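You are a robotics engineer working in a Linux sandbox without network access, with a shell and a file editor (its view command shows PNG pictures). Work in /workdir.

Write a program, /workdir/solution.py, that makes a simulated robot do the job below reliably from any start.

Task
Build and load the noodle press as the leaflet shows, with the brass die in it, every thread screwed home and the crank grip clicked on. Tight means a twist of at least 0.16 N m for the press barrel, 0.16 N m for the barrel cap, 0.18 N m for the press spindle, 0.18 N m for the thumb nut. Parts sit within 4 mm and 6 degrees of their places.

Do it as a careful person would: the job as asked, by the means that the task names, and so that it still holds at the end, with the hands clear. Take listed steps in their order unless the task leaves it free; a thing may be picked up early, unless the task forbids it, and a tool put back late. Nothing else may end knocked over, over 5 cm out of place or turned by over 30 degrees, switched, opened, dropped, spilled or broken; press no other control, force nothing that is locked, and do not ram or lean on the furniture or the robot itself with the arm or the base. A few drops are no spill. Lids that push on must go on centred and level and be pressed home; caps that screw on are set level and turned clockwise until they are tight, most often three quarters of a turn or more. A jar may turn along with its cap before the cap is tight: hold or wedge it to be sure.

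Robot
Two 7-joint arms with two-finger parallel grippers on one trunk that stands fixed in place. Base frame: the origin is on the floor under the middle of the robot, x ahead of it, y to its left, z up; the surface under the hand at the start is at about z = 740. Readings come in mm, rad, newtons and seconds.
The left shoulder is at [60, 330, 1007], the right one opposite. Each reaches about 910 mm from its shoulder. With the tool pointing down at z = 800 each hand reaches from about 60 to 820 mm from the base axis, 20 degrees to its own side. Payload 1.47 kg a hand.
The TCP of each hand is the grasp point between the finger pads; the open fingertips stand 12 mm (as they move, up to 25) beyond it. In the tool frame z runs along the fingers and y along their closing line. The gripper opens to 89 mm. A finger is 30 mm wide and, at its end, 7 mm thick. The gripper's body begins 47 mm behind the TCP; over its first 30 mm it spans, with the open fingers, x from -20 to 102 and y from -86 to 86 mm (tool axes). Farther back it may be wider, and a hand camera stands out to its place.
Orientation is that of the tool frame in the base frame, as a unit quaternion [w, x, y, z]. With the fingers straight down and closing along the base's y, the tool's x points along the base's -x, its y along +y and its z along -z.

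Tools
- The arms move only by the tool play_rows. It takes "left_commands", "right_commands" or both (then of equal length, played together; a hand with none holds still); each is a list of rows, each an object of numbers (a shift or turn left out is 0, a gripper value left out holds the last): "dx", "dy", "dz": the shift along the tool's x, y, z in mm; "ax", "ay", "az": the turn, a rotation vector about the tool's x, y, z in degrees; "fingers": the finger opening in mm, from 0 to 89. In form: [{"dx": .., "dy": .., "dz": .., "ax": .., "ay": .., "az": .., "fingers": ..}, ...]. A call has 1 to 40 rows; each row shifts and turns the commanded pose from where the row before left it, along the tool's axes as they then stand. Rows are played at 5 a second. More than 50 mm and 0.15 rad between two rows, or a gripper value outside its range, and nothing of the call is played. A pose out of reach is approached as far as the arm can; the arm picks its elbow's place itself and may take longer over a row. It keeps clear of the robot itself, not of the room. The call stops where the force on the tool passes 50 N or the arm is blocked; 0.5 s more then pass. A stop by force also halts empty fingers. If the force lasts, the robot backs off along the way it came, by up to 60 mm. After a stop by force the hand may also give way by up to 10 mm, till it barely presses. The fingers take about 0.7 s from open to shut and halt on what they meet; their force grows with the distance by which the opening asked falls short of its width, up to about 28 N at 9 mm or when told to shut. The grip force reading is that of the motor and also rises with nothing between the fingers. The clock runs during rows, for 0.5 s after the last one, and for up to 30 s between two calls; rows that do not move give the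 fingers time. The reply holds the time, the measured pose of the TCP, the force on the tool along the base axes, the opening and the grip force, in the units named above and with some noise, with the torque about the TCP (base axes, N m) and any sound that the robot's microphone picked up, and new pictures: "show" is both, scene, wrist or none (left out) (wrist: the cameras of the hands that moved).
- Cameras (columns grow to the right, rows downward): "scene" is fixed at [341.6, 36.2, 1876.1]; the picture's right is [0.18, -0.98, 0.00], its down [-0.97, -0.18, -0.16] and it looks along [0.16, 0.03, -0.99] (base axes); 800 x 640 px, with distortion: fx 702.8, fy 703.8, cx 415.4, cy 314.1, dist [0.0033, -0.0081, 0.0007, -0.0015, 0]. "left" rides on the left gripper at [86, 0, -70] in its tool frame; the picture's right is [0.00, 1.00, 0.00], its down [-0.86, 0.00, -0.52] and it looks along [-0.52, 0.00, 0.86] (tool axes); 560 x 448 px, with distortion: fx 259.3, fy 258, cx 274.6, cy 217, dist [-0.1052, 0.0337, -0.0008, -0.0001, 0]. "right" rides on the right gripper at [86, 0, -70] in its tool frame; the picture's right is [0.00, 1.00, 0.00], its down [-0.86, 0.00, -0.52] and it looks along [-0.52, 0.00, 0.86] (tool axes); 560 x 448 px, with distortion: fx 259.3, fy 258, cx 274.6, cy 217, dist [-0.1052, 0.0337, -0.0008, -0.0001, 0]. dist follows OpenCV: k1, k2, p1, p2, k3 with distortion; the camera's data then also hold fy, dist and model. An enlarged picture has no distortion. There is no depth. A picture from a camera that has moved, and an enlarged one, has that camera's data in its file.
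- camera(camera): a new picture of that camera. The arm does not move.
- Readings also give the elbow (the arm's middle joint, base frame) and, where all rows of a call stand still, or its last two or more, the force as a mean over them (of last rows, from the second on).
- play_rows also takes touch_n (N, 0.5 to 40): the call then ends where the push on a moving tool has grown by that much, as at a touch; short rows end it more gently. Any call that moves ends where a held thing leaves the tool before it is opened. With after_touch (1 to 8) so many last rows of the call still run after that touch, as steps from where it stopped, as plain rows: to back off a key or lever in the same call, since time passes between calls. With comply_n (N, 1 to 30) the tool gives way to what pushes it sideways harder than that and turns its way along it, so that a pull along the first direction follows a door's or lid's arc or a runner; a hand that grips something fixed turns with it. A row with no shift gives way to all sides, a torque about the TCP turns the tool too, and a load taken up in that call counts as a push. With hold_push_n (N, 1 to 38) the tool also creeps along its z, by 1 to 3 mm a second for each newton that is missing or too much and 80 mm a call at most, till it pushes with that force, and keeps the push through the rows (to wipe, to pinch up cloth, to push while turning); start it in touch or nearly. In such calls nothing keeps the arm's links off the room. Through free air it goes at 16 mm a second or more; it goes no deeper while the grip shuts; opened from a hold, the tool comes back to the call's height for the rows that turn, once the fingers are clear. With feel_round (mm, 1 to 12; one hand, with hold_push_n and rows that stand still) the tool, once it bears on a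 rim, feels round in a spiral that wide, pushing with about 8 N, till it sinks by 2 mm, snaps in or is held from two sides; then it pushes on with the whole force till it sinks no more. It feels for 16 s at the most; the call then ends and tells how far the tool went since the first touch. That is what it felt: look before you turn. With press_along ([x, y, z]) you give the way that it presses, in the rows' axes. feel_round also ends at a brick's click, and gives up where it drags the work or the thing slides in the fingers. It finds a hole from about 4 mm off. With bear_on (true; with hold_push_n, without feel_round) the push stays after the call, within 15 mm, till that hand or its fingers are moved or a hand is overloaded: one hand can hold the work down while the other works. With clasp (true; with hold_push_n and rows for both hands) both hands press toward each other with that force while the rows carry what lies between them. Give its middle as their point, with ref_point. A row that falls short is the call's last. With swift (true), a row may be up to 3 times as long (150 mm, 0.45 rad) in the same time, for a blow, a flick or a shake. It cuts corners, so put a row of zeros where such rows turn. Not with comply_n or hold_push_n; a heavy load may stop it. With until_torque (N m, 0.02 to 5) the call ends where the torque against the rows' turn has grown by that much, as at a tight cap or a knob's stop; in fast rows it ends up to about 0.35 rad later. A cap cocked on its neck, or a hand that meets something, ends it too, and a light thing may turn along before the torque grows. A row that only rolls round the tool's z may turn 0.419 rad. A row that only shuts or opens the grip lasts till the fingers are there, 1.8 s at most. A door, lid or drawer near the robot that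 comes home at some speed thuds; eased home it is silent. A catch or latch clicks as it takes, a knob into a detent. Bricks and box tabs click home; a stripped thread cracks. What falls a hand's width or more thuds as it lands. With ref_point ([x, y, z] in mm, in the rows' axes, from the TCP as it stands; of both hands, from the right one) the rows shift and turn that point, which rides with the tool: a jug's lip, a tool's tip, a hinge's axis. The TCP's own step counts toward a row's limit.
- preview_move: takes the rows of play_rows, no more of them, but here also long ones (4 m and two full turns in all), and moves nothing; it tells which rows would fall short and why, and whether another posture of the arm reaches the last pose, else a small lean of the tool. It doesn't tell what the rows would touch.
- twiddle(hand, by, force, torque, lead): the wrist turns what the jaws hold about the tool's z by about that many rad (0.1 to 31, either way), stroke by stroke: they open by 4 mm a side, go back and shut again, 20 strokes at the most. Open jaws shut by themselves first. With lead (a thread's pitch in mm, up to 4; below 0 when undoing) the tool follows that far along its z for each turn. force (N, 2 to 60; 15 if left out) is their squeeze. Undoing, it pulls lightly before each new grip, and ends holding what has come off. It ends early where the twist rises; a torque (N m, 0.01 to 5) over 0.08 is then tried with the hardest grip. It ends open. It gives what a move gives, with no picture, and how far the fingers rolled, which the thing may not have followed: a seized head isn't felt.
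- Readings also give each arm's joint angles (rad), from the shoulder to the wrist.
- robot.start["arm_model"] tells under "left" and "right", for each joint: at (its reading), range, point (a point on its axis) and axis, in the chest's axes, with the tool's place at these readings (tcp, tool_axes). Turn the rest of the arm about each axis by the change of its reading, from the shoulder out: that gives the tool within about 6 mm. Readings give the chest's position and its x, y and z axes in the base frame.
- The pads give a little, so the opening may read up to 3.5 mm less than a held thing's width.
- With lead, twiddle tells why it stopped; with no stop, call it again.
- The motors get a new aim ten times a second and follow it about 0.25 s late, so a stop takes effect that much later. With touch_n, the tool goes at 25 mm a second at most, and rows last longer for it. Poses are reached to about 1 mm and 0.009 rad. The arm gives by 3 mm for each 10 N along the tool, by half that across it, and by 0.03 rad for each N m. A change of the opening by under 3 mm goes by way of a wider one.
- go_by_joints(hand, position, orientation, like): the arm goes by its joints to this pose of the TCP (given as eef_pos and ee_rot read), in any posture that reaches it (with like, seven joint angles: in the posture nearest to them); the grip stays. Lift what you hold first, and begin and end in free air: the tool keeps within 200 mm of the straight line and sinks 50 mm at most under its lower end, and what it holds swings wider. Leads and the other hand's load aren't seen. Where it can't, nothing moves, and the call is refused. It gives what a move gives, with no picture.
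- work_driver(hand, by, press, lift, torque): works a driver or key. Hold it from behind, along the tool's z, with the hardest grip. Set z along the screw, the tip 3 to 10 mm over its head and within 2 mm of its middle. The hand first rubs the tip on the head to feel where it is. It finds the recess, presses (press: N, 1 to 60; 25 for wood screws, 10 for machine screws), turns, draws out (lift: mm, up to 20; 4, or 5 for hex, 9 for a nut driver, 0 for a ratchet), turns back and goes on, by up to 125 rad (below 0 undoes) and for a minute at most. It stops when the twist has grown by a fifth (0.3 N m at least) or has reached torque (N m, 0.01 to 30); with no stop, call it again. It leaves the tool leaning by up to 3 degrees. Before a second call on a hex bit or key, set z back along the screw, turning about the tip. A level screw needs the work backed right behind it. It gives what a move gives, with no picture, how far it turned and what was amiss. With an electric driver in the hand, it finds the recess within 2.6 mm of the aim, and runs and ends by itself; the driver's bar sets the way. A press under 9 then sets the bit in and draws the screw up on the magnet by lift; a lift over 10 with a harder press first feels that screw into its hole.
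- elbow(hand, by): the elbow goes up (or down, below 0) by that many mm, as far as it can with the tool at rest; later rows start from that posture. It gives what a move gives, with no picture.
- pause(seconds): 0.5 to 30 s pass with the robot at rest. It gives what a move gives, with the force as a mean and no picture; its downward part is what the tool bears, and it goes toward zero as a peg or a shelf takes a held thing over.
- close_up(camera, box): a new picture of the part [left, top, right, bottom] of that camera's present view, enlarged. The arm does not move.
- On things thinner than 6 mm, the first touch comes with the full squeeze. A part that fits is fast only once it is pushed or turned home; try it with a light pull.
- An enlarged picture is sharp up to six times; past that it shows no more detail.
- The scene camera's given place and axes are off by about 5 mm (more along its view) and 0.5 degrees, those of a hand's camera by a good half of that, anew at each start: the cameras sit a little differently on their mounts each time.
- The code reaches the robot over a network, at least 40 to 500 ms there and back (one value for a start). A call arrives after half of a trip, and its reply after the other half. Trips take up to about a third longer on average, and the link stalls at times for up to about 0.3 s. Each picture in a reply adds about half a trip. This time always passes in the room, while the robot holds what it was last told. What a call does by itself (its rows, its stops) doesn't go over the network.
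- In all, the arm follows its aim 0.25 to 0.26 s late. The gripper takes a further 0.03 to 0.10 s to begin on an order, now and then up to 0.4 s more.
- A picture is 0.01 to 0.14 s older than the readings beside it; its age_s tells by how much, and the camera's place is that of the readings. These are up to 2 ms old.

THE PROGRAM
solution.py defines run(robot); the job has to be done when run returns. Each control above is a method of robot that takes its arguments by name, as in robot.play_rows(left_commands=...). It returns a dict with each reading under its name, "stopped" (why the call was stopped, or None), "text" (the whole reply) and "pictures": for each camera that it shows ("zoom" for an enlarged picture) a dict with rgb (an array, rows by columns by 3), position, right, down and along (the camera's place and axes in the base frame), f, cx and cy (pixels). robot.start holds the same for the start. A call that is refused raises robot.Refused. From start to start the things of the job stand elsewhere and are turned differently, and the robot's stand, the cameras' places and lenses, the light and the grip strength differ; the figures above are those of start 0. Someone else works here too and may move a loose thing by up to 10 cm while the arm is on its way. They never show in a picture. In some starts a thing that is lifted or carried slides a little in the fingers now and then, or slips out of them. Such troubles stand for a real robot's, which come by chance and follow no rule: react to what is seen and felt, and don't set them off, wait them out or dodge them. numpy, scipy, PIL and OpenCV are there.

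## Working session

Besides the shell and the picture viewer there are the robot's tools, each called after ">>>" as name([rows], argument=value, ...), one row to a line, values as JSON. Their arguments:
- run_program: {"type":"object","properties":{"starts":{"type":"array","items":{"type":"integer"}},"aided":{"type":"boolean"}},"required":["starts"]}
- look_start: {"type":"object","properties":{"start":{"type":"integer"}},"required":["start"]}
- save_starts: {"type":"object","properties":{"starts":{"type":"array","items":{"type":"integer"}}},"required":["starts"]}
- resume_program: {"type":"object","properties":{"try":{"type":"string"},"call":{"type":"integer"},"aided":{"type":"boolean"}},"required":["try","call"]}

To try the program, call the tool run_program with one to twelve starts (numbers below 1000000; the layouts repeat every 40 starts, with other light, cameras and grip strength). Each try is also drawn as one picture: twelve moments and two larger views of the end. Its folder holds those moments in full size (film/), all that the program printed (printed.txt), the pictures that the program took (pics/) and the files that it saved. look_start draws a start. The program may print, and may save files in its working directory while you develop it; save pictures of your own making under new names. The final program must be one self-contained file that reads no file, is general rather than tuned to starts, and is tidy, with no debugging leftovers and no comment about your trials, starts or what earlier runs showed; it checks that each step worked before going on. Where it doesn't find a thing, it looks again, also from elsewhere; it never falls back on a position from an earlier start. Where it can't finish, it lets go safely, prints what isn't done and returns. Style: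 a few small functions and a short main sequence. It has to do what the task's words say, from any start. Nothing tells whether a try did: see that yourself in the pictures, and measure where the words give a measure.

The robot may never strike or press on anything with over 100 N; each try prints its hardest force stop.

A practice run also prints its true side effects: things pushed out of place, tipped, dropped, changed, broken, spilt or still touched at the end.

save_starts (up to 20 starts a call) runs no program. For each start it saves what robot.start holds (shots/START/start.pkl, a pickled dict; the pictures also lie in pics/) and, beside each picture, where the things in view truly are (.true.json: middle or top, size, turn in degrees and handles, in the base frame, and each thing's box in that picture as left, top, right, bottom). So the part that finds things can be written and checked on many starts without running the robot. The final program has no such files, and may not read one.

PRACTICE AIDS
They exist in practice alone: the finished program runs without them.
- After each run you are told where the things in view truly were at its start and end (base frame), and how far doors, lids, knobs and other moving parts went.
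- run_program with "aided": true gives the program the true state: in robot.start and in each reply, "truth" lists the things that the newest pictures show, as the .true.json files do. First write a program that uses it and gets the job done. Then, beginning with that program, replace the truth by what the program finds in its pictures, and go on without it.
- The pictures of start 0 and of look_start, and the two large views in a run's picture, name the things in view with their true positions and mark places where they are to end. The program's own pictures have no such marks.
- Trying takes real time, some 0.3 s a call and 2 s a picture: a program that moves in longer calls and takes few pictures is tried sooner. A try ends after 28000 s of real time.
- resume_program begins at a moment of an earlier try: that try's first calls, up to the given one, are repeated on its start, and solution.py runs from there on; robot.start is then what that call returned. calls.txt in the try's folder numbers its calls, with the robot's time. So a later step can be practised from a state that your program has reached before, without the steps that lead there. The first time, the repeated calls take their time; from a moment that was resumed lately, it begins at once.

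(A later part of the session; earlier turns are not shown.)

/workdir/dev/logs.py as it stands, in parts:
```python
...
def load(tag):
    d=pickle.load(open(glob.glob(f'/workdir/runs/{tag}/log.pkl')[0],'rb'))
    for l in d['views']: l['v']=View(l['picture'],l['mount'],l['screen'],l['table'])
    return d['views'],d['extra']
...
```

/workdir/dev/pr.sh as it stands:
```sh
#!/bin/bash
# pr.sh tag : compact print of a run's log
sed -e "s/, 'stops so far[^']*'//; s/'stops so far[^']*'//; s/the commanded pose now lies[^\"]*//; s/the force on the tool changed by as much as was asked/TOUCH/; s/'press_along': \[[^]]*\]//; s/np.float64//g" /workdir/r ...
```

View /workdir/start0/pics/000_scene.png

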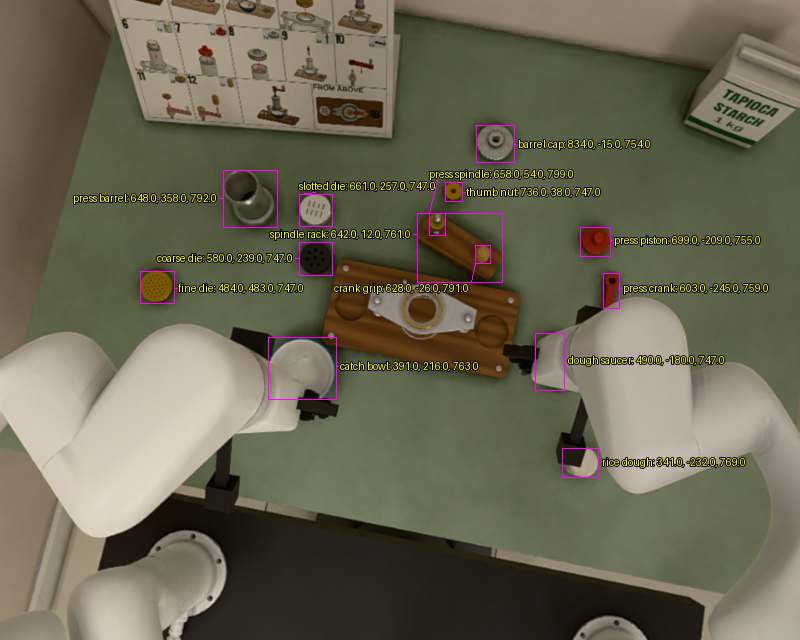

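```bash
cd /workdir && ls runs/022_start10 runs/022_start10/film; ls runs/022_start10/pics | head -100 | tr '\n' ' '; du -sh runs; df -h /workdir | tail -1; bash dev/pr.sh 022_start10 200 | grep -v INHAND | head -120
```

```text
runs/022_start10:
calls.txt
film
film.png
log.pkl
pics
printed.txt
solution.py

runs/022_start10/film:
00_0s.png
01_30s.png
02_101s.png
03_136s.png
04_173s.png
05_249s.png
06_311s.png
07_432s.png
08_575s.png
09_768s.png
10_1129s.png
11_1237s.png
000_left.json 000_left.png 000_right.json 000_right.png 000_scene.json 000_scene.png 007_scene.json 007_scene.png 010_left.json 010_left.png 013_right.json 013_right.png 016_left.json 016_left.png 021_right.json 021_right.png 027_left.json 027_left.png 030_left.json 030_left.png 034_left.json 034_left.png 038_left.json 038_left.png 041_left.json 041_left.png 046_right.json 046_right.png 050_right.json 050_right.png 053_right.json 053_right.png 057_right.json 057_right.png 060_right.json 060_right.png 067_left.json 067_left.png 073_zoom.json 073_zoom.png 078_zoom.json 078_zoom.png 084_zoom.json 084_zoom.png 102_zoom.json 102_zoom.png 107_left.json 107_left.png 112_zoom.json 112_zoom.png 120_zoom.json 120_zoom.png 127_zoom.json 127_zoom.png 137_zoom.json 137_zoom.png 142_left.json 142_left.png 146_zoom.json 146_zoom.png 155_zoom.json 155_zoom.png 161_zoom.json 161_zoom.png 172_left.json 172_left.png 177_zoom.json 177_zoom.png 189_zoom.json 189_zoom.png 196_zoom.json 196_zoom.png 220_zoom.json 220_zoom.png 225_right.json 225_right.png 232_zoom.json 232_zoom.png 241_zoom.json 241_zoom.png 247_zoom.json 247_zoom.png 258_zoom.json 258_zoom.png 265_left.json 265_left.png 270_zoom.json 270_zoom.png 277_zoom.json 277_zoom.png 282_zoom.json 282_zoom.png 291_zoom.json 291_zoom.png 295_left.json 295_left.png 300_zoom.json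 300_zoom.png 306_zoom.json 306_zoom.png 1.2G	runs
/dev/vda        252G  2.7G   79G   4% /
take t149 r223 #46 ['slotted die'] None
 see#18 t175 take slotted die q0.52 at [365.18 324.71 740.  ] yaw0 change [ 9.61 -0.22  0.    0.    0.    0.  ] T[364.0, 326.0, 747.0] yaw47.0 tilt0 z[740.0, 754.0]
 see#19 t182 check_load slotted die q0.43 at [361.91 324.8  738.12] yaw-0 change [-2.66 -0.    2.67 -0.   -0.79 -0.  ] T[364.0, 325.0, 747.0] yaw47.0 tilt0 z[740.0, 754.0]
  took left [366.69 324.71 798.72   0.   -15.     0.  ] 52.2
put t185 r255 #63 [] ('left', array([366.69, 324.71, 798.72,   0.  , -15.  ,   0.  ]))
 see#20 t190 check_load slotted die q0.52 at [513.34  57.51 882.97] yaw75 change [-6.11  0.    5.76  0.   -3.66 -0.  ] T[515.0, 63.0, 894.0] yaw122.0 tilt0 z[887.0, 901.0]
insert t190 r261 #66 [] ('left', array([515.92,  65.48, 916.24,  74.9 , -15.17,   0.  ]))
   [72 t200] play_rows {'touch_n': 4} [515.6, 65.9, 788.1] [-0.4, 1.4, -0.8] 52.2 ["stopped in row 8 (left hand): TOUCH; "]
   [74 t208] play_rows {'hold_push_n': 8, 'feel_round': 4, } [517.1, 66.1, 785.7] [-0.1, 2.6, -1.0] 52.2 ['the left tool went since the first touch: [1.3, -0.2, 0.1]', 'stopped in row 3 (left hand): i
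   [76 t211] play_rows {'touch_n': 4} [517.3, 66.1, 785.6] [0.3, -0.1, 0.4] 52.2 ["stopped in row 3 (left hand): TOUCH; "]
  inserted True [516.99  64.76 755.79] aim [515.53  64.01 755.5 ]
 see#21 t218 fit slotted die q0.55 at [517.46  62.84 755.  ] yaw-0 change [ 1.93 -1.17  0.    0.    0.   -0.  ] T[517.0, 63.0, 762.0] yaw123.0 tilt0 z[755.0, 769.0]
take t218 r292 #82 ['coarse die'] None
 see#23 t232 take coarse die q0.50 at [718.96 277.07 740.  ] yaw0 change [2.46 2.13 0.   0.   0.   0.  ] T[718.0, 278.0, 747.0] yaw37.0 tilt0 z[740.0, 754.0]
 see#24 t241 check_load coarse die q0.43 at [716.37 277.02 736.75] yaw0 change [-3.34  0.    2.47  0.   -4.45  0.  ] T[718.0, 277.0, 747.0] yaw36.0 tilt0 z[740.0, 754.0]
  took left [717.46 277.07 798.72  -0.    15.     0.  ] 51.1
put t244 r319 #100 [] ('left', array([717.46, 277.07, 798.72,  -0.  ,  15.  ,   0.  ]))
 see#25 t251 check_load coarse die q0.42 at [ 513.76 -169.01  881.61] yaw60 change [-4.16  0.    2.81  0.   -4.88 -0.  ] T[515.0, -167.0, 892.0] yaw96.0 tilt0 z[885.0, 899.0]
insert t251 r326 #104 [] ('left', array([ 514.4 , -167.26,  916.21,   59.9 ,   14.93,    0.  ]))
  inserted True [ 515.19 -165.84  755.4 ] aim [ 515.13 -165.99  755.5 ]
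 see#26 t266 fit coarse die q0.41 at [ 515.89 -167.63  755.  ] yaw-0 change [ 0.76 -1.64  0.    0.    0.   -0.  ] T[515.0, -166.0, 762.0] yaw95.0 tilt0 z[755.0, 769.0]
set_aside t266 r346 #113 ['rice dough'] None
take t266 r350 #113 ['rice dough'] None
 see#28 t288 take rice dough q0.51 at [395.55 -61.09 740.  ] yaw0 change [-1.47  0.15  0.    0.    0.    0.  ] T[395.0, -60.0, 769.0] yaw166.0 tilt0 z[740.0, 798.0]
 see#29 t299 check_load rice dough q0.58 at [394.79 -60.65 738.73] yaw-45 change [-0.85  0.    1.27 -0.    0.8  -0.  ] T[395.0, -60.0, 769.0] yaw166.0 tilt0 z[740.0, 798.0]
  took left [395.55 -61.09 840.68 -45.     0.     0.  ] 44.4
put t302 r385 #131 [] ('left', array([395.55, -61.09, 840.68, -45.  ,   0.  ,   0.  ]))
 see#30 t306 check_load rice dough q0.51 at [ 339.83 -208.5   773.7 ] yaw-60 change [-1.23  0.    1.8   0.    1.16 -0.  ] T[340.0, -209.0, 804.0] yaw151.0 tilt0 z[775.0, 834.0]
insert t306 r392 #135 [] ('left', array([ 339.95, -209.91,  840.7 ,  -60.  ,    0.09,    0.  ]))
   [137 t311] play_rows {'touch_n': 4} [339.5, -210.6, 805.7] [0.1, -0.3, -0.5] 44.4 ["stopped in row 8 (left hand): TOUCH; "]
  inserted True [ 339.81 -211.02  740.  ] aim [ 340. -210.  740.]
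take t316 r399 #141 ['catch bowl'] None
 see#32 t327 take catch bowl q0.46 at [384.89 180.38 740.  ] yaw0 change [-0.16 -0.46  0.    0.    0.    0.  ] T[384.0, 182.0, 763.0] yaw-116.0 tilt0 z[740.0, 786.0]
 see#33 t340 check_load catch bowl q0.49 at [385.32 179.58 740.17] yaw60 change [ 0.64  0.   -0.41  0.   -1.96  0.  ] T[385.0, 180.0, 764.0] yaw-119.0 tilt1 z[739.0, 788.0]
  took left [359.03 135.58 832.76 -30.     0.    13.  ] 7.4
put t343 r428 #163 [] ('left', array([359.03, 135.58, 832.76, -30.  ,   0.  ,  13.  ]))
 see#34 t348 check_load catch bowl q0.51 at [410.16 -50.56 822.73] yaw0 change [ 0.23  0.   -1.6  -0.   -1.95  0.  ] T[411.0, -50.0, 845.0] yaw-179.0 tilt1 z[821.0, 870.0]
   [177 t366] play_rows {'touch_n': 4} [437.9, -50.3, 807.3] [1.0, 1.0, 0.3] 7.4 ["stopped in row 11 (left hand): TOUCH; "]
push_bowl t371 r457 #180 [] ('left', array([427.82, -50.19, 851.43, -90.27,   0.21,  13.07]))
   [185 t384] play_rows {'touch_n': 2.5} [445.0, -51.0, 806.8] [-1.5, 0.2, 0.0] 0.0 ["stopped in row 35 (left hand): TOUCH; "]
BOWL True [-57.98  -0.05  25.57]
 see#35 t389 fit catch bowl q0.32 at [515.62 -51.06 760.  ] yaw-0 change [ 0.29 -0.07  0.    0.    0.   -0.  ] T[517.0, -50.0, 783.0] yaw-175.0 tilt0 z[760.0, 806.0]
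take t389 r475 #189 ['fine die'] None
 see#37 t414 take fine die q0.72 at [782.84 -39.19 740.  ] yaw0 change [-1.14 -1.81  0.    0.    0.    0.  ] T[783.0, -39.0, 747.0] yaw104.0 tilt0 z[740.0, 754.0]
 see#38 t425 check_load fine die q0.63 at [782.6  -38.95 738.49] yaw15 change [-0.91  0.    1.23 -0.    0.33  0.  ] T[783.0, -39.0, 747.0] yaw104.0 tilt0 z[740.0, 754.0]
  took right [778.61 -40.32 800.08  15.    30.     0.  ] 51.9
put t428 r510 #211 [] ('right', array([778.61, -40.32, 800.08,  15.  ,  30.  ,   0.  ]))
 see#39 t433 check_load fine die q0.75 at [514.02 -50.18 877.03] yaw30 change [-0.44 -0.    0.84  0.    1.21  0.  ] T[514.0, -50.0, 885.0] yaw119.0 tilt0 z[878.0, 892.0]
insert t433 r517 #214 [] ('right', array([510.93, -52.45, 909.08,  29.87,  30.04,   0.  ]))
   [219 t441] play_rows {'touch_n': 4} [510.9, -53.0, 879.1] [-0.3, 0.1, -1.8] 51.9 ["stopped in row 11 (right hand): TOUCH; "]
  inserted True [514.82 -50.38 847.52] aim [514.5 -50.4 847. ]
 see#40 t447 fit fine die q0.59 at [514.59 -50.88 845.  ] yaw-0 change [ 0.09 -0.48  0.    0.    0.    0.  ] T[515.0, -50.0, 852.0] yaw118.0 tilt0 z[845.0, 859.0]
take t447 r543 #225 ['press barrel'] None
 see#42 t482 take press barrel q0.59 at [570.59 392.17 740.  ] yaw0 change [-0.69  0.28  0.    0.    0.    0.  ] T[570.0, 393.0, 792.0] yaw-164.0 tilt0 z[740.0, 845.0]
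 see#43 t491 check_load press barrel q0.51 at [567.13 392.1  738.86] yaw0 change [-3.45 -0.    1.15  0.   -1.63  0.  ] T[570.0, 392.0, 793.0] yaw-164.0 tilt0 z[740.0, 845.0]
  took left [570.59 392.17 886.46   0.     0.     0.  ] 53.8
put t495 r576 #244 [] ('left', array([570.59, 392.17, 886.46,   0.  ,   0.  ,   0.  ]))
 see#44 t499 check_load press barrel q0.46 at [514.63 -50.34 902.99] yaw-45 change [-1.58 -0.   -1.29 -0.   -2.69  0.  ] T[515.0, -50.0, 954.0] yaw151.0 tilt0 z[902.0, 1007.0]
insert t499 r583 #247 [] ('left', array([515.13, -50.79, 998.52, -45.1 ,  -0.23,   0.  ]))
  inserted True [515.53 -50.8  850.  ] aim [515.33 -50.99 850.  ]
screw t507 r590 #251 ['press barrel'] ('left', array([515.13, -50.79, 945.7 , -45.1 ,  -0.23,   0.  ]))
   [252 t545] twiddle {'hand': 'left', 'by': 30, 'lead': 3, 'force': 20, 'torque': 0.25} [515.5, -50.0, 941.1] [0.3, -0.3, 0.1] 68.4 ['fingers rolled: 8.57', 'strokes: 5', 'stopped: the twist at the w
 see#45 t548 fit press barrel q0.50 at [515.01 -49.73 845.  ] yaw-0 change [-0.31  1.26  0.    0.    0.   -0.  ] T[515.0, -50.0, 898.0] yaw-25.0 tilt0 z[845.0, 950.0]
take t548 r620 #255 ['rice dough'] None
 see#47 t565 take rice dough q0.55 at [ 339.7 -210.9  740. ] yaw-60 change [ 1.13 -1.13  0.    0.    0.   -0.  ] T[339.0, -210.0, 769.0] yaw151.0 tilt0 z[740.0, 798.0]
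 see#48 t573 check_load rice dough q0.42 at [ 339.99 -210.95  742.35] yaw-30 change [ 0.29 -0.   -2.34  0.   -5.29  0.  ] T[339.0, -210.0, 769.0] yaw151.0 tilt0 z[740.0, 798.0]
  took left [ 339.54 -210.57  840.91  -29.84    0.27   -0.19] 44.3
put t576 r641 #272 [] ('left', array([ 339.54, -210.57,  840.91,  -29.84,    0.27,   -0.19]))
 see#49 t581 check_load rice dough q0.57 at [514.84 -49.7  964.59] yaw-45 change [-0.97 -0.    1.41  0.    0.46  0.  ] T[515.0, -50.0, 995.0] yaw136.0 tilt0 z[966.0, 1024.0]
insert t581 r645 #275 [] ('left', array([ 515.5 ,  -51.16, 1033.  ,  -45.1 ,   -0.1 ,    0.  ]))
  inserted True [515.78 -51.38 909.7 ] aim [515.33 -50.99 912.  ]
 see#50 t604 fit rice dough q0.23 at [515.47 -50.77 859.  ] yaw-0 change [ 0.14  0.22  0.    0.    0.   -0.  ] T[515.0, -49.0, 888.0] yaw136.0 tilt0 z[859.0, 917.0]
take t604 r661 #289 ['press piston'] None
 see#52 t628 take press piston q0.73 at [ 621.52 -443.53  740.  ] yaw0 change [-1.44 -0.61  0.    0.    0.    0.  ] T[623.0, -443.0, 755.0] yaw131.0 tilt0 z[740.0, 771.0]
 see#53 t637 check_load press piston q0.48 at [ 621.22 -443.36  738.32] yaw-15 change [-0.34 -0.    1.68  0.    0.82 -0.  ] T[622.0, -444.0, 756.0] yaw131.0 tilt0 z[740.0, 771.0]
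  took right [ 621.52 -443.53  815.29  -15.      0.      0.  ] 16.2
put t641 r686 #310 [] ('right', array([ 621.52, -443.53,  815.29,  -15.  ,    0.  ,    0.  ]))
 see#54 t647 check_load press piston q0.59 at [514.69 -50.58 964.94] yaw30 change [-0.55  0.    2.06 -0.    2.19  0.  ] T[516.0, -50.0, 982.0] yaw176.0 tilt0 z[967.0, 998.0]
insert t647 r692 #314 [] ('right', array([ 514.6 ,  -50.34, 1011.6 ,   29.87,    0.03,    0.  ]))
  inserted True [514.67 -50.41 932.8 ] aim [514.5 -50.4 934. ]
 see#55 t658 fit press piston q0.36 at [515.54 -50.28 917.  ] yaw-0 change [1.04 0.12 0.   0.   0.   0.  ] T[516.0, -50.0, 932.0] yaw177.0 tilt0 z[917.0, 948.0]
take t658 r700 #321 ['barrel cap'] None
 see#57 t672 take barrel cap q0.63 at [ 512.48 -515.88  740.  ] yaw0 change [-1.18 -0.72  0.    0.    0.    0.  ] T[512.0, -515.0, 754.0] yaw57.0 tilt0 z[740.0, 768.0]
 see#58 t684 check_load barrel cap q0.62 at [ 512.13 -516.2   740.17] yaw-15 change [-0.25 -0.   -0.17 -0.    0.33  0.  ] T[512.0, -516.0, 754.0] yaw57.0 tilt0 z[740.0, 768.0]
  took right [ 512.48 -515.88  807.92  -15.      0.      0.  ] 61.6
put t687 r721 #340 [] ('right', array([ 512.48, -515.88,  807.92,  -15.  ,    0.  ,    0.  ]))
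 see#59 t694 check_load barrel cap q0.58 at [513.8  -50.76 987.52] yaw30 change [-0.62  0.    0.38 -0.   -0.39 -0.  ] T[514.0, -51.0, 1002.0] yaw102.0 tilt0 z[988.0, 1016.0]
insert t694 r728 #344 [] ('right', array([ 514.23,  -50.55, 1012.95,   29.87,    0.14,    0.  ]))
   [348 t701] play_rows {'touch_n': 4} [513.9, -50.7, 971.1] [0.1, -0.7, 0.1] 61.6 ["stopped in row 9 (right hand): TOUCH; "]
   [350 t707] play_rows {'hold_push_n': 8, 'feel_round': 4, } [514.1, -50.8, 968.0] [0.0, 0.2, 0.6] 60.6 ['the right tool went since the first touch: [-0.4, -0.2, -0.2]', 'stopped in row 3 (right hand
  inserted True [514.65 -50.39 943.11] aim [514.5 -50.4 943. ]
screw t710 r741 #353 ['barrel cap'] ('right', array([514.1 , -50.8 , 966.39,  29.43,   1.11,   0.18]))
   [354 t768] twiddle {'hand': 'right', 'by': 30, 'lead': 3, 'force': 20, 'torque': 0.25} [514.9, -50.8, 961.0] [0.2, 0.4, 0.5] 76.2 ['fingers rolled: 12.357', 'strokes: 7', 'stopped: the twist at the
 see#60 t770 fit barrel cap q0.69 at [514.93 -49.78 938.  ] yaw-0 change [0.43 0.62 0.   0.   0.   0.  ] T[515.0, -50.0, 952.0] yaw106.0 tilt0 z[938.0, 966.0]
take t770 r785 #357 ['press spindle'] None
 see#62 t784 take press spindle q0.45 at [ 649.28 -150.89  746.  ] yaw83 change [-2.75 -0.26  0.    0.    0.   -0.  ] T[651.0, -150.0, 799.0] yaw-97.0 tilt0 z[746.0, 853.0]
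 see#63 t793 check_load press spindle q0.34 at [ 663.59 -145.18  745.15] yaw23 change [15.4  -0.    0.94 -0.   15.56  0.  ] T[651.0, -151.0, 800.0] yaw-97.0 tilt1 z[746.0, 853.0]
  took right [ 649.28 -150.89  897.15   23.      0.      0.  ] 25.9
put t797 r804 #373 [] ('right', array([ 649.28, -150.89,  897.15,   23.  ,    0.  ,    0.  ]))
 see#64 t801 check_load press spindle q0.46 at [ 509.59  -53.32 1018.91] yaw30 change [-5.61  0.    5.62  0.   -0.98  0.  ] T[516.0, -50.0, 1078.0] yaw-90.0 tilt1 z[1024.0, 1132.0]
insert t801 r808 #376 [] ('right', array([ 514.49,  -50.4 , 1113.25,   29.87,    0.36,    0.  ]))
   [384 t812] play_rows {'touch_n': 4} [513.6, -50.7, 1048.2] [-3.1, -1.1, 0.6] 25.9 ["stopped in row 10 (right hand): TOUCH; "]
  inserted True [513.56 -51.22 959.9 ] aim [514.5 -50.4 960. ]
screw t814 r818 #386 ['press spindle'] ('right', array([ 513.6 ,  -50.7 , 1048.2 ,   29.91,    0.16,   -0.28]))
   [387 t876] twiddle {'hand': 'right', 'by': 30, 'lead': 4, 'force': 20, 'torque': 0.27} [515.0, -49.9, 1037.3] [-0.5, -0.1, 0.6] 40.1 ['fingers rolled: 18.326', 'strokes: 7']
   [388 t899] twiddle {'hand': 'right', 'by': 30, 'lead': 4, 'force': 20, 'torque': 0.27} [514.7, -50.2, 1036.2] [-0.4, -0.8, 0.1] 39.5 ['fingers rolled: 1.501', 'strokes: 3', 'stopped: the twist at t
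 see#65 t902 fit press spindle q0.40 at [513.76 -50.71 948.  ] yaw-0 change [-0.74 -0.32  0.    0.    0.    0.  ] T[515.0, -50.0, 1001.0] yaw-151.0 tilt0 z[948.0, 1055.0]
take t902 r872 #391 ['press crank'] None
 see#67 t914 take press crank q0.54 at [ 761.11 -345.21  740.  ] yaw97 change [ 0.79 -0.49  0.    0.    0.    0.29] T[757.0, -311.0, 759.0] yaw97.0 tilt0 z[740.0, 779.0]
 see#68 t924 check_load press crank q0.35 at [ 761.91 -348.81  743.79] yaw97 change [ 3.68  0.   -3.78 -0.    1.09 -0.  ] T[757.0, -311.0, 760.0] yaw97.0 tilt0 z[740.0, 779.0]
  took right [ 761.11 -345.21  823.26  -82.71    0.      0.  ] 21.9
put t928 r889 #409 [] ('right', array([ 761.11, -345.21,  823.26,  -82.71,    0.  ,    0.  ]))
 see#69 t936 check_load press crank q0.50 at [ 514.72  -49.69 1085.8 ] yaw-90 change [ 0.18 -0.   -0.4   0.   -0.34  0.  ] T[515.0, -85.0, 1105.0] yaw-90.0 tilt0 z[1085.0, 1124.0]
insert t936 r897 #413 [] ('right', array([ 514.5 ,  -50.57, 1113.29,   89.87,    0.09,    0.  ]))
   [416 t946] play_rows {'touch_n': 4} [514.6, -49.5, 1055.3] [0.6, 2.0, 0.3] 21.9 ["stopped in row 33 (right hand): TOUCH; "]
  inserted True [ 514.52  -49.37 1027.8 ] aim [ 514.5  -50.4 1028. ]
 see#70 t952 fit press crank q0.38 at [ 514.36  -51.8  1028.  ] yaw-90 change [-0.14 -1.4   0.    0.    0.    0.  ] T[515.0, -86.0, 1044.0] yaw-90.0 tilt8 z[1019.0, 1070.0]
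take t952 r912 #422 ['thumb nut'] None
 see#72 t979 take thumb nut q0.51 at [702.41  72.35 740.  ] yaw0 change [-0.72  0.    0.    0.    0.    0.  ] T[702.0, 73.0, 747.0] yaw22.0 tilt0 z[740.0, 755.0]
 see#73 t985 check_load thumb nut q0.50 at [693.88  80.97 730.53] yaw-45 change [-12.09  -0.     9.52  -0.    -8.71  -0.  ] T[702.0, 73.0, 748.0] yaw23.0 tilt0 z[740.0, 755.0]
```

```bash
cd /workdir && cat /tmp/p9.py; for r in 023_start6 024_start2; do echo == $r; head -c 2500 runs/$r/printed.txt; done
```

```text
def run(robot):
    np.set_printoptions(precision=2, suppress=True, linewidth=200)
    f = open('out.txt', 'w')
    arm = Arm(robot, 'left'); other = Arm(robot, 'right'); other.move(other.parking)
    def show(tag):
        o, i = arm.wrists(arm.stance[None]); a = i[0] - arm.shoulder; span = length(a)
        al = np.arccos((span**2 + 297**2 - 351**2) / (2 * span * 297)); be = np.arccos(a[1] / span)
        up = np.cross(a / span, np.cross(UP, a)); up /= length(up); side = np.cross(UP, a); side /= length(side)
        e = np.array(arm.elbow) - arm.shoulder
        print(tag, arm.stance[:4].round(), 'elbow', np.round(arm.elbow), 'worst %.0f' % (330 + 297 * np.cos(al - be)), 'swivel %.0f' % np.degrees(np.arctan2(e @ side, e @ up)), np.array(arm.joints), file=f)
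    park = np.array([230, 470, 1200, 30, 0, 0.])
    seq = [(300, 390, 900, 0), (300, 250, 900, 0), (400, 300, 900, 0), (300, 100, 900, 0), (560, 390, 900, 0), (565, -100, 950, 0), (300, 330, 1000, 0), (230, 470, 1200, 30), (565, -100, 950, 0), (250, 560, 1080, 100)]
    for like in ([0.2, -0.6, -0.4, 2, -0.3, 1.5, 0], [-2.5, 1.0, 2.4, 2, -0.7, 1.9, 0]):
        q = np.roll(Rotation.from_matrix(tools(park)[:3, :3]).as_quat(), 1)
        arm.note(robot.go_by_joints(hand='left', position=park[:3].tolist(), orientation=q.tolist(), like=like), anew=True); show('start')
        for g in seq:
            goal = np.array([*g, 0, 0.])
            try:
                arm.move((arm.stance + goal) / 2); show('  half')
                arm.move(goal); show('  go  ')
                if g[:2] in ((300, 390), (300, 330)):
                    arm.play([{}] * 25); show('  wait')
            except Trouble as t: print(t, file=f); show('  fail')
    arm.move(np.array([300, 390, 900, 0, 0, 0.])); show('again')
    arm.note(robot.elbow(hand='left', by=200), anew=True); show('raised')
    arm.play([{}] * 25); show('  wait')
    arm.move(raised(arm.stance, 100)); show('  up'); arm.move(raised(arm.stance, -100)); show('  down')
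== 023_start6
== 024_start2
```

```bash
cd /workdir && grep -h -o "stopped in row [0-9]* ([a-z]* hand): [^;']*" runs/0*/printed.txt | sed 's/stopped in row [0-9]* ([a-z]* hand): //' | sort | uniq -c | sort -rn; grep -h "feel_round" runs/022*/printed.txt | sed 's/.*press_along[^}]*}//' | cut -c1-330; python -c "
import json,glob
t=json.load(open(glob.glob('shots/0/pics/*scene.true.json')[0]));print(json.dumps(t)[:900])"; bash dev/pr.sh 022_start10 230 | grep -v INHAND | tail -18
```

```text
     90 the force on the tool changed by as much as was asked
     10 the held thing left the tool
      8 it sank and bears again, or is held from two sides
      4 the arm was blocked
      3 the arm was blocked (forearm on something outside)
      2 the force on the tool passed its limit at 50 N (the readings are from after the stop)
      1 the force on the tool passed its limit at 56 N (the readings are from after the stop)
 [517.1, 66.1, 785.7] [-0.1, 2.6, -1.0] 52.2 ['the left tool went since the first touch: [1.3, -0.2, 0.1]', 'stopped in row 3 (left hand): it sank and bears again, or is held from two sides; the commanded pose is now the measured one']
 [514.1, -50.8, 968.0] [0.0, 0.2, 0.6] 60.6 ['the right tool went since the first touch: [-0.4, -0.2, -0.2]', 'stopped in row 3 (right hand): it sank and bears again, or is held from two sides; the commanded pose is now the measured one']
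 [515.4, -166.4, 790.1] [-1.1, -2.1, 10.8] 50.9 ['the right tool went since the first touch: [0.0, -0.5, -0.1]']
 [513.3, -166.7, 789.9] [6.4, 2.0, 7.1] 50.9 ['the right tool went since the first touch: [-2.2, -0.2, 0.0]']
 [513.1, -166.8, 789.8] [5.6, -0.7, 10.3] 50.9 ['the right tool went since the first touch: [-2.0, -0.9, 0.1]']
 [339.8, 118.4, 774.9] [0.2, 0.5, 6.6] 50.9 ['the right tool went since the first touch: [0.0, -1.5, 0.0]']
 [340.5, 119.0, 774.8] [1.5, 1.6, 7.5] 50.9 ['the right tool went since the first touch: [0.5, -1.4, 0.0]']
 [338.4, 119.4, 774.9] [1.3, -1.7, 7.8] 50.9 ['the right tool went since the first touch: [-1.2, 0.2, 0.0]']
{"time_s": 0.0, "things": [{"name": "catch bowl", "centre": [391.0, 216.0, 763.0], "size": [108.0, 105.0, 46.0], "yaw": -60.0, "tilt": 0, "foot_top_z": [740.0, 786.0], "box": [268, 337, 336, 399]}, {"name": "fine die", "centre": [484.0, 483.0, 747.0], "size": [52.0, 52.0, 14.0], "yaw": 169.0, "tilt": 0, "foot_top_z": [740.0, 754.0], "box": [140, 271, 174, 303]}, {"name": "slotted die", "centre": [661.0, 257.0, 747.0], "size": [52.0, 52.0, 14.0], "yaw": -3.0, "tilt": 0, "foot_top_z": [740.0, 754.0], "box": [299, 194, 332, 226]}, {"name": "coarse die", "centre": [580.0, 239.0, 747.0], "size": [52.0, 52.0, 14.0], "yaw": -93.0, "tilt": 0, "foot_top_z": [740.0, 754.0], "box": [299, 242, 332, 275]}, {"name": "rice dough", "centre": [341.0, -232.0, 769.0], "size": [45.0, 45.0, 58.0], "yaw": -139.0, "tilt": 0, "foot_top_z": [740.0, 798.0], "box": [562, 448, 598, 477]}, {"name": "press piston", "
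   [453 t1069] twiddle {'hand': 'left', 'by': 30, 'lead': 1.25, 'force': 20, 'torque': 0.27} [515.3, -50.7, 1072.2] [-0.4, -1.1, 0.0] 42.1 ['fingers rolled: 18.85', 'strokes: 7']
   [454 t1128] twiddle {'hand': 'left', 'by': 30, 'lead': 1.25, 'force': 20, 'torque': 0.27} [514.7, -49.6, 1069.2] [0.5, 0.5, -0.6] 42.1 ['fingers rolled: 15.533', 'strokes: 6']
   [455 t1162] twiddle {'hand': 'left', 'by': 30, 'lead': 1.25, 'force': 20, 'torque': 0.27} [514.6, -49.8, 1068.6] [0.3, -0.1, 0.2] 42.1 ['fingers rolled: 3.7', 'strokes: 4', 'stopped: the twist at the wrist rose to the torque as
 see#75 t1165 fit thumb nut q0.29 at [ 515.43  -51.15 1040.  ] yaw-0 change [ 0.11 -0.16  0.    0.    0.   -0.  ] T[515.0, -50.0, 1048.0] yaw1.0 tilt0 z[1040.0, 1055.0]
 see#76 t1165 fit press crank q0.36 at [ 514.5  -50.4 1028. ] yaw-79 change [ 0.    0.    0.    0.    0.   10.84] T[521.0, -83.0, 1047.0] yaw-81.0 tilt0 z[1028.0, 1067.0]
take t1165 r1091 #459 ['crank grip'] None
 see#78 t1192 take crank grip q0.45 at [ 640.27 -234.71  770.  ] yaw83 change [-1.39  0.39 -0.    0.    0.   -0.  ] T[640.0, -234.0, 791.0] yaw-97.0 tilt0 z[770.0, 812.0]
 see#79 t1199 check_load crank grip q0.41 at [ 640.   -234.8   769.19] yaw8 change [-0.27 -0.    0.81  0.    1.26  0.  ] T[640.0, -235.0, 791.0] yaw-96.0 tilt0 z[770.0, 812.0]
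  took right [ 640.27 -234.71  856.25    8.     -0.      0.  ] 22.6
put t1202 r1115 #477 [] ('right', array([ 640.27, -234.71,  856.25,    8.  ,   -0.  ,    0.  ]))
 see#80 t1207 put press crank q0.49 at [ 514.44  -50.22 1028.  ] yaw-80 change [-0.06  0.18  0.    0.    0.   -0.8 ] T[521.0, -83.0, 1047.0] yaw-81.0 tilt0 z[1028.0, 1067.0]
 see#81 t1209 check_load crank grip q0.43 at [ 527.3  -118.91 1083.34] yaw30 change [-0.4   0.    0.56 -0.    1.01 -0.  ] T[528.0, -119.0, 1105.0] yaw-74.0 tilt0 z[1084.0, 1126.0]
insert t1209 r1123 #482 [] ('right', array([ 527.28, -119.31, 1129.9 ,   30.  ,    0.11,    0.  ]))
   [486 t1220] play_rows {'touch_n': 4} [526.5, -119.0, 1085.9] [0.8, -0.3, 0.4] 22.6 ['heard: snap', "stopped in row 33 (right hand): TOUCH; "]
  inserted True [ 526.77 -118.98 1040.  ] aim [ 526.48 -119.17 1040.  ]
click t1221 r1133 #487 [] ('right', array([ 526.5 , -119.  , 1085.9 ,   30.02,    0.08,   -0.14]))
 see#82 t1232 fit crank grip q0.61 at [ 526.77 -118.93 1040.  ] yaw0 change [0.29 0.24 0.   0.   0.   0.  ] T[527.0, -119.0, 1061.0] yaw-74.0 tilt0 z[1040.0, 1082.0]
JOINTS [-2.73 -1.28 -0.77  0.65 -1.82  0.11 -3.  ] [1.36 1.64 2.61 2.51 0.88 2.28 2.68]
```

```bash
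cd /workdir && cat runs/024_start2/out.txt | head -24 | cut -c1-150; ls runs/023_start6; head -30 runs/023_start6/out.txt 2>/dev/null | cut -c1-170; grep -n "go_by_joints" -B3 -A3 runs/023_start6/solution.py | tail -22
```

```text
start [ 230.  470. 1200.   30.] elbow [-106.  306. 1255.] worst 589 swivel 22 [-0.21 -0.76 -0.22  1.96 -0.16  1.93  0.1 ]
  half [ 265.  430. 1050.   15.] elbow [-142.  314. 1227.] worst 623 swivel 16 [-0.12 -0.92 -0.2   2.49 -0.16  1.55  0.01]
  go   [300. 390. 900.   0.] elbow [-108.  344. 1252.] worst 626 swivel 10 [-0.   -0.77 -0.25  2.86 -0.2   1.04 -0.08]
  wait [300. 390. 900.   0.] elbow [-108.  344. 1252.] worst 626 swivel 10 [-0.   -0.77 -0.25  2.86 -0.2   1.04 -0.08]
  half [300. 320. 900.   0.] elbow [-111.  354. 1251.] worst 625 swivel 3 [ 0.13 -0.8  -0.09  2.89 -0.07  1.05  0.1 ]
  go   [300. 250. 900.   0.] elbow [ -93.  367. 1258.] worst 607 swivel -3 [ 0.26 -0.73  0.07  2.85  0.05  1.03  0.28]
  half [350. 275. 900.   0.] elbow [ -42.  350. 1286.] worst 607 swivel 0 [ 0.19 -0.53 -0.    2.73  0.    0.94  0.19]
  go   [400. 300. 900.   0.] elbow [  10.  340. 1300.] worst 605 swivel 1 [ 0.15 -0.35 -0.06  2.6  -0.03  0.9   0.11]
  half [350. 200. 900.   0.] elbow [ -20.  345. 1293.] worst 571 swivel -4 [ 0.29 -0.45  0.13  2.67  0.07  0.93  0.36]
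  go   [300. 100. 900.   0.] elbow [  -9.  344. 1295.] worst 503 swivel -8 [ 0.42 -0.4   0.35  2.62  0.17  0.92  0.63]
  half [430. 245. 900.   0.] elbow [  48.  328. 1305.] worst 575 swivel -1 [ 0.18 -0.21  0.04  2.47  0.01  0.89  0.21]
  go   [560. 390. 900.   0.] elbow [ 165.  336. 1282.] worst 581 swivel -2 [ 0.01  0.18 -0.13  2.02  0.03  0.95 -0.14]
  half [562. 145. 925.   0.] elbow [ 178.  290. 1277.] worst 463 swivel 1 [ 0.3   0.26  0.07  1.85 -0.02  1.04  0.37]
  go   [ 565. -100.  950.    0.] elbow [ 246.  185. 1192.] worst 234 swivel 6 [ 0.63  0.74  0.15  1.04 -0.1   1.37  0.75]
  half [432. 115. 975.   0.] elbow [  71.  320. 1305.] worst 483 swivel -1 [ 0.42 -0.13  0.1   2.16  0.02  1.11  0.51]
  go   [ 300.  330. 1000.    0.] elbow [-122.  386. 1236.] worst 615 swivel 11 [ 0.26 -0.87 -0.19  2.62 -0.15  1.38  0.16]
  wait [ 300.  330. 1000.    0.] elbow [-121.  387. 1237.] worst 615 swivel 11 [ 0.26 -0.87 -0.19  2.62 -0.15  1.38  0.16]
  half [ 265.  400. 1100.   15.] elbow [-138.  370. 1223.] worst 609 swivel 23 [ 0.13 -0.91 -0.24  2.34 -0.19  1.71  0.21]
  go   [ 230.  470. 1200.   30.] elbow [-114.  354. 1249.] worst 589 swivel 34 [ 0.04 -0.8  -0.32  1.94 -0.24  1.97  0.24]
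  half [ 398.  185. 1075.   15.] elbow [  -2.  339. 1301.] worst 515 swivel -4 [ 0.21 -0.38  0.16  2.1   0.06  1.42  0.61]
  go   [ 565. -100.  950.    0.] elbow [ 256.  197. 1187.] worst 234 swivel 15 [ 0.53  0.75  0.32  1.04 -0.22  1.38  0.81]
  half [ 408.  230. 1015.   50.] elbow [  -7.  335. 1299.] worst 553 swivel -3 [ 0.15 -0.4   0.11  2.29  0.04  1.25  1.11]
  go   [ 250.  560. 1080.  100.] elbow [ -85.  305. 1269.] worst 626 swivel 22 [-0.31 -0.68 -0.39  2.25 -0.24  1.53  1.14]
start [ 230.  470. 1200.   30.] elbow [-121.  395. 1236.] worst 589 swivel 45 [-2.89  0.85  2.76  1.94 -0.31  2.    0.38]
calls.txt
film
film.png
pics
printed.txt
solution.py
w.pkl
537-        """From its parking, takes the posture in which the shoulder can turn across the table."""
538-        if self.joints[1] < 0:
539-            orientation = np.roll(Rotation.from_matrix(tools(self.parking)[:3, :3]).as_quat(), 1)
540:            self.note(self.robot.go_by_joints(hand=self.side, position=self.parking[:3].tolist(), orientation=orientation.tolist(),
541-                                              like=[-2.5, 1.2, 2.4, 2.2, -0.7, 1.9, 1.7]), anew=True)
542-
543-    def settle(self, goal, point=(0, 0, 0), tolerance=0.4, step=10.0):
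```

```bash
cd /workdir && for s in 1 2 5 8 9; do echo == $s; bash dev/pr.sh 022_start$s 250 | grep -n -B3 -A2 "left the tool" | grep -v INHAND | head -14; done
```

```text
== 1
28- see#25 t224 check_load press barrel q0.53 at [374.26 -40.36 740.24] yaw-45 change [-4.01  0.   -0.26  0.   -3.29 -0.  ] T[377.0, -43.0, 793.0] yaw158.0 tilt0 z[740.0, 845.0]
29-  took left [376.89 -43.4  886.46 -45.     0.     0.  ] 52.7
30-put t228 r281 #114 [] ('left', array([376.89, -43.4 , 886.46, -45.  ,   0.  ,   0.  ]))
31:   [115 t232] play_rows {} [519.2, 240.4, 885.2] [0.0, -0.5, -0.3] 0.0 ['stopped in row 9 (left hand): the held thing left the tool; the commanded pose is now the measured one']
32:   [116 t233] play_rows {} [519.2, 240.5, 885.2] [-0.5, 0.0, -0.2] 0.0 ['stopped in row 1 (left hand): the held thing left the tool; the commanded pose is now the measured one']
33-Looking again: the press barrel slipped out of the fingers.
34-recover t233 r286 #116 [] None
== 2
2- see#14 t108 take slotted die q0.59 at [680.79 451.07 740.  ] yaw0 change [ 2.86 -0.47  0.    0.    0.    0.  ] T[681.0, 452.0, 747.0] yaw48.0 tilt0 z[740.0, 754.0]
4- see#15 t120 check_load slotted die q0.46 at [679.97 450.4  737.43] yaw15 change [-1.6  -0.    2.23  0.   -3.79  0.  ] T[681.0, 451.0, 747.0] yaw48.0 tilt0 z[740.0, 754.0]
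5:   [57 t124] play_rows {} [679.5, 450.3, 798.5] [1.1, 0.5, -0.6] 0.0 ['stopped in row 2 (left hand): the held thing left the tool; the commanded pose is now the measured one']
6-Looking again: the slotted die slipped out of the fingers.
7-recover t124 r150 #58 [] None
--
126-put t917 r857 #415 [] ('right', array([ 592.91, -215.07,  823.07,    7.54,    0.  ,    0.  ]))
127-Looking again: the press crank slipped out of the fingers.
128-recover t920 r860 #416 [] None
129:   [417 t921] play_rows {} [303.2, 60.3, 825.3] [0.0, -0.1, -0.5] 0.1 ['stopped in row 1 (right hand): the held thing left the tool; the commanded pose is now the measured one']
130-Traceback (most recent call last):
131-  File "solution.py", line 1171, in persist
--
184-       ~~~~~~~~~^^^^^^^^^^^^^^^^^^^^^^^^^^^^^^^^^^^
== 5
== 8
20- see#21 t211 check_load coarse die q0.62 at [ 516.52 -163.74  885.47] yaw-120 change [-2.12 -0.    1.3  -0.    0.25 -0.  ] T[516.0, -164.0, 893.0] yaw-93.0 tilt0 z[886.0, 900.0]
21-insert t211 r248 #98 [] ('left', array([ 513.6 , -167.27,  916.17, -120.13,  -14.7 ,    0.  ]))
22:   [99 t215] play_rows {} [513.4, -167.7, 837.2] [0.1, -1.0, 0.0] 0.0 ['heard: thud', 'stopped in row 10 (left hand): the held thing left the tool; the commanded pose is now the measured one']
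23-Looking again: the coarse die slipped out of the fingers.
24-recover t216 r253 #100 [] None
== 9
39- see#30 t319 check_load fine die q0.47 at [730.82 224.48 737.29] yaw-0 change [-2.12 -0.    2.7  -0.   -3.29  0.  ] T[734.0, 224.0, 747.0] yaw-80.0 tilt0 z[740.0, 754.0]
40-  took left [732.94 224.34 795.61  -0.     0.     0.  ] 51.3
41-put t322 r339 #166 [] ('left', array([732.94, 224.34, 795.61,  -0.  ,   0.  ,   0.  ]))
42:   [167 t326] play_rows {} [511.8, -0.5, 957.9] [0.3, -0.1, -0.1] 0.1 ['stopped in row 11 (left hand): the held thing left the tool; the commanded pose is now the measured one']
43-Looking again: the fine die slipped out of the fingers.
44-recover t327 r344 #168 [] None
```

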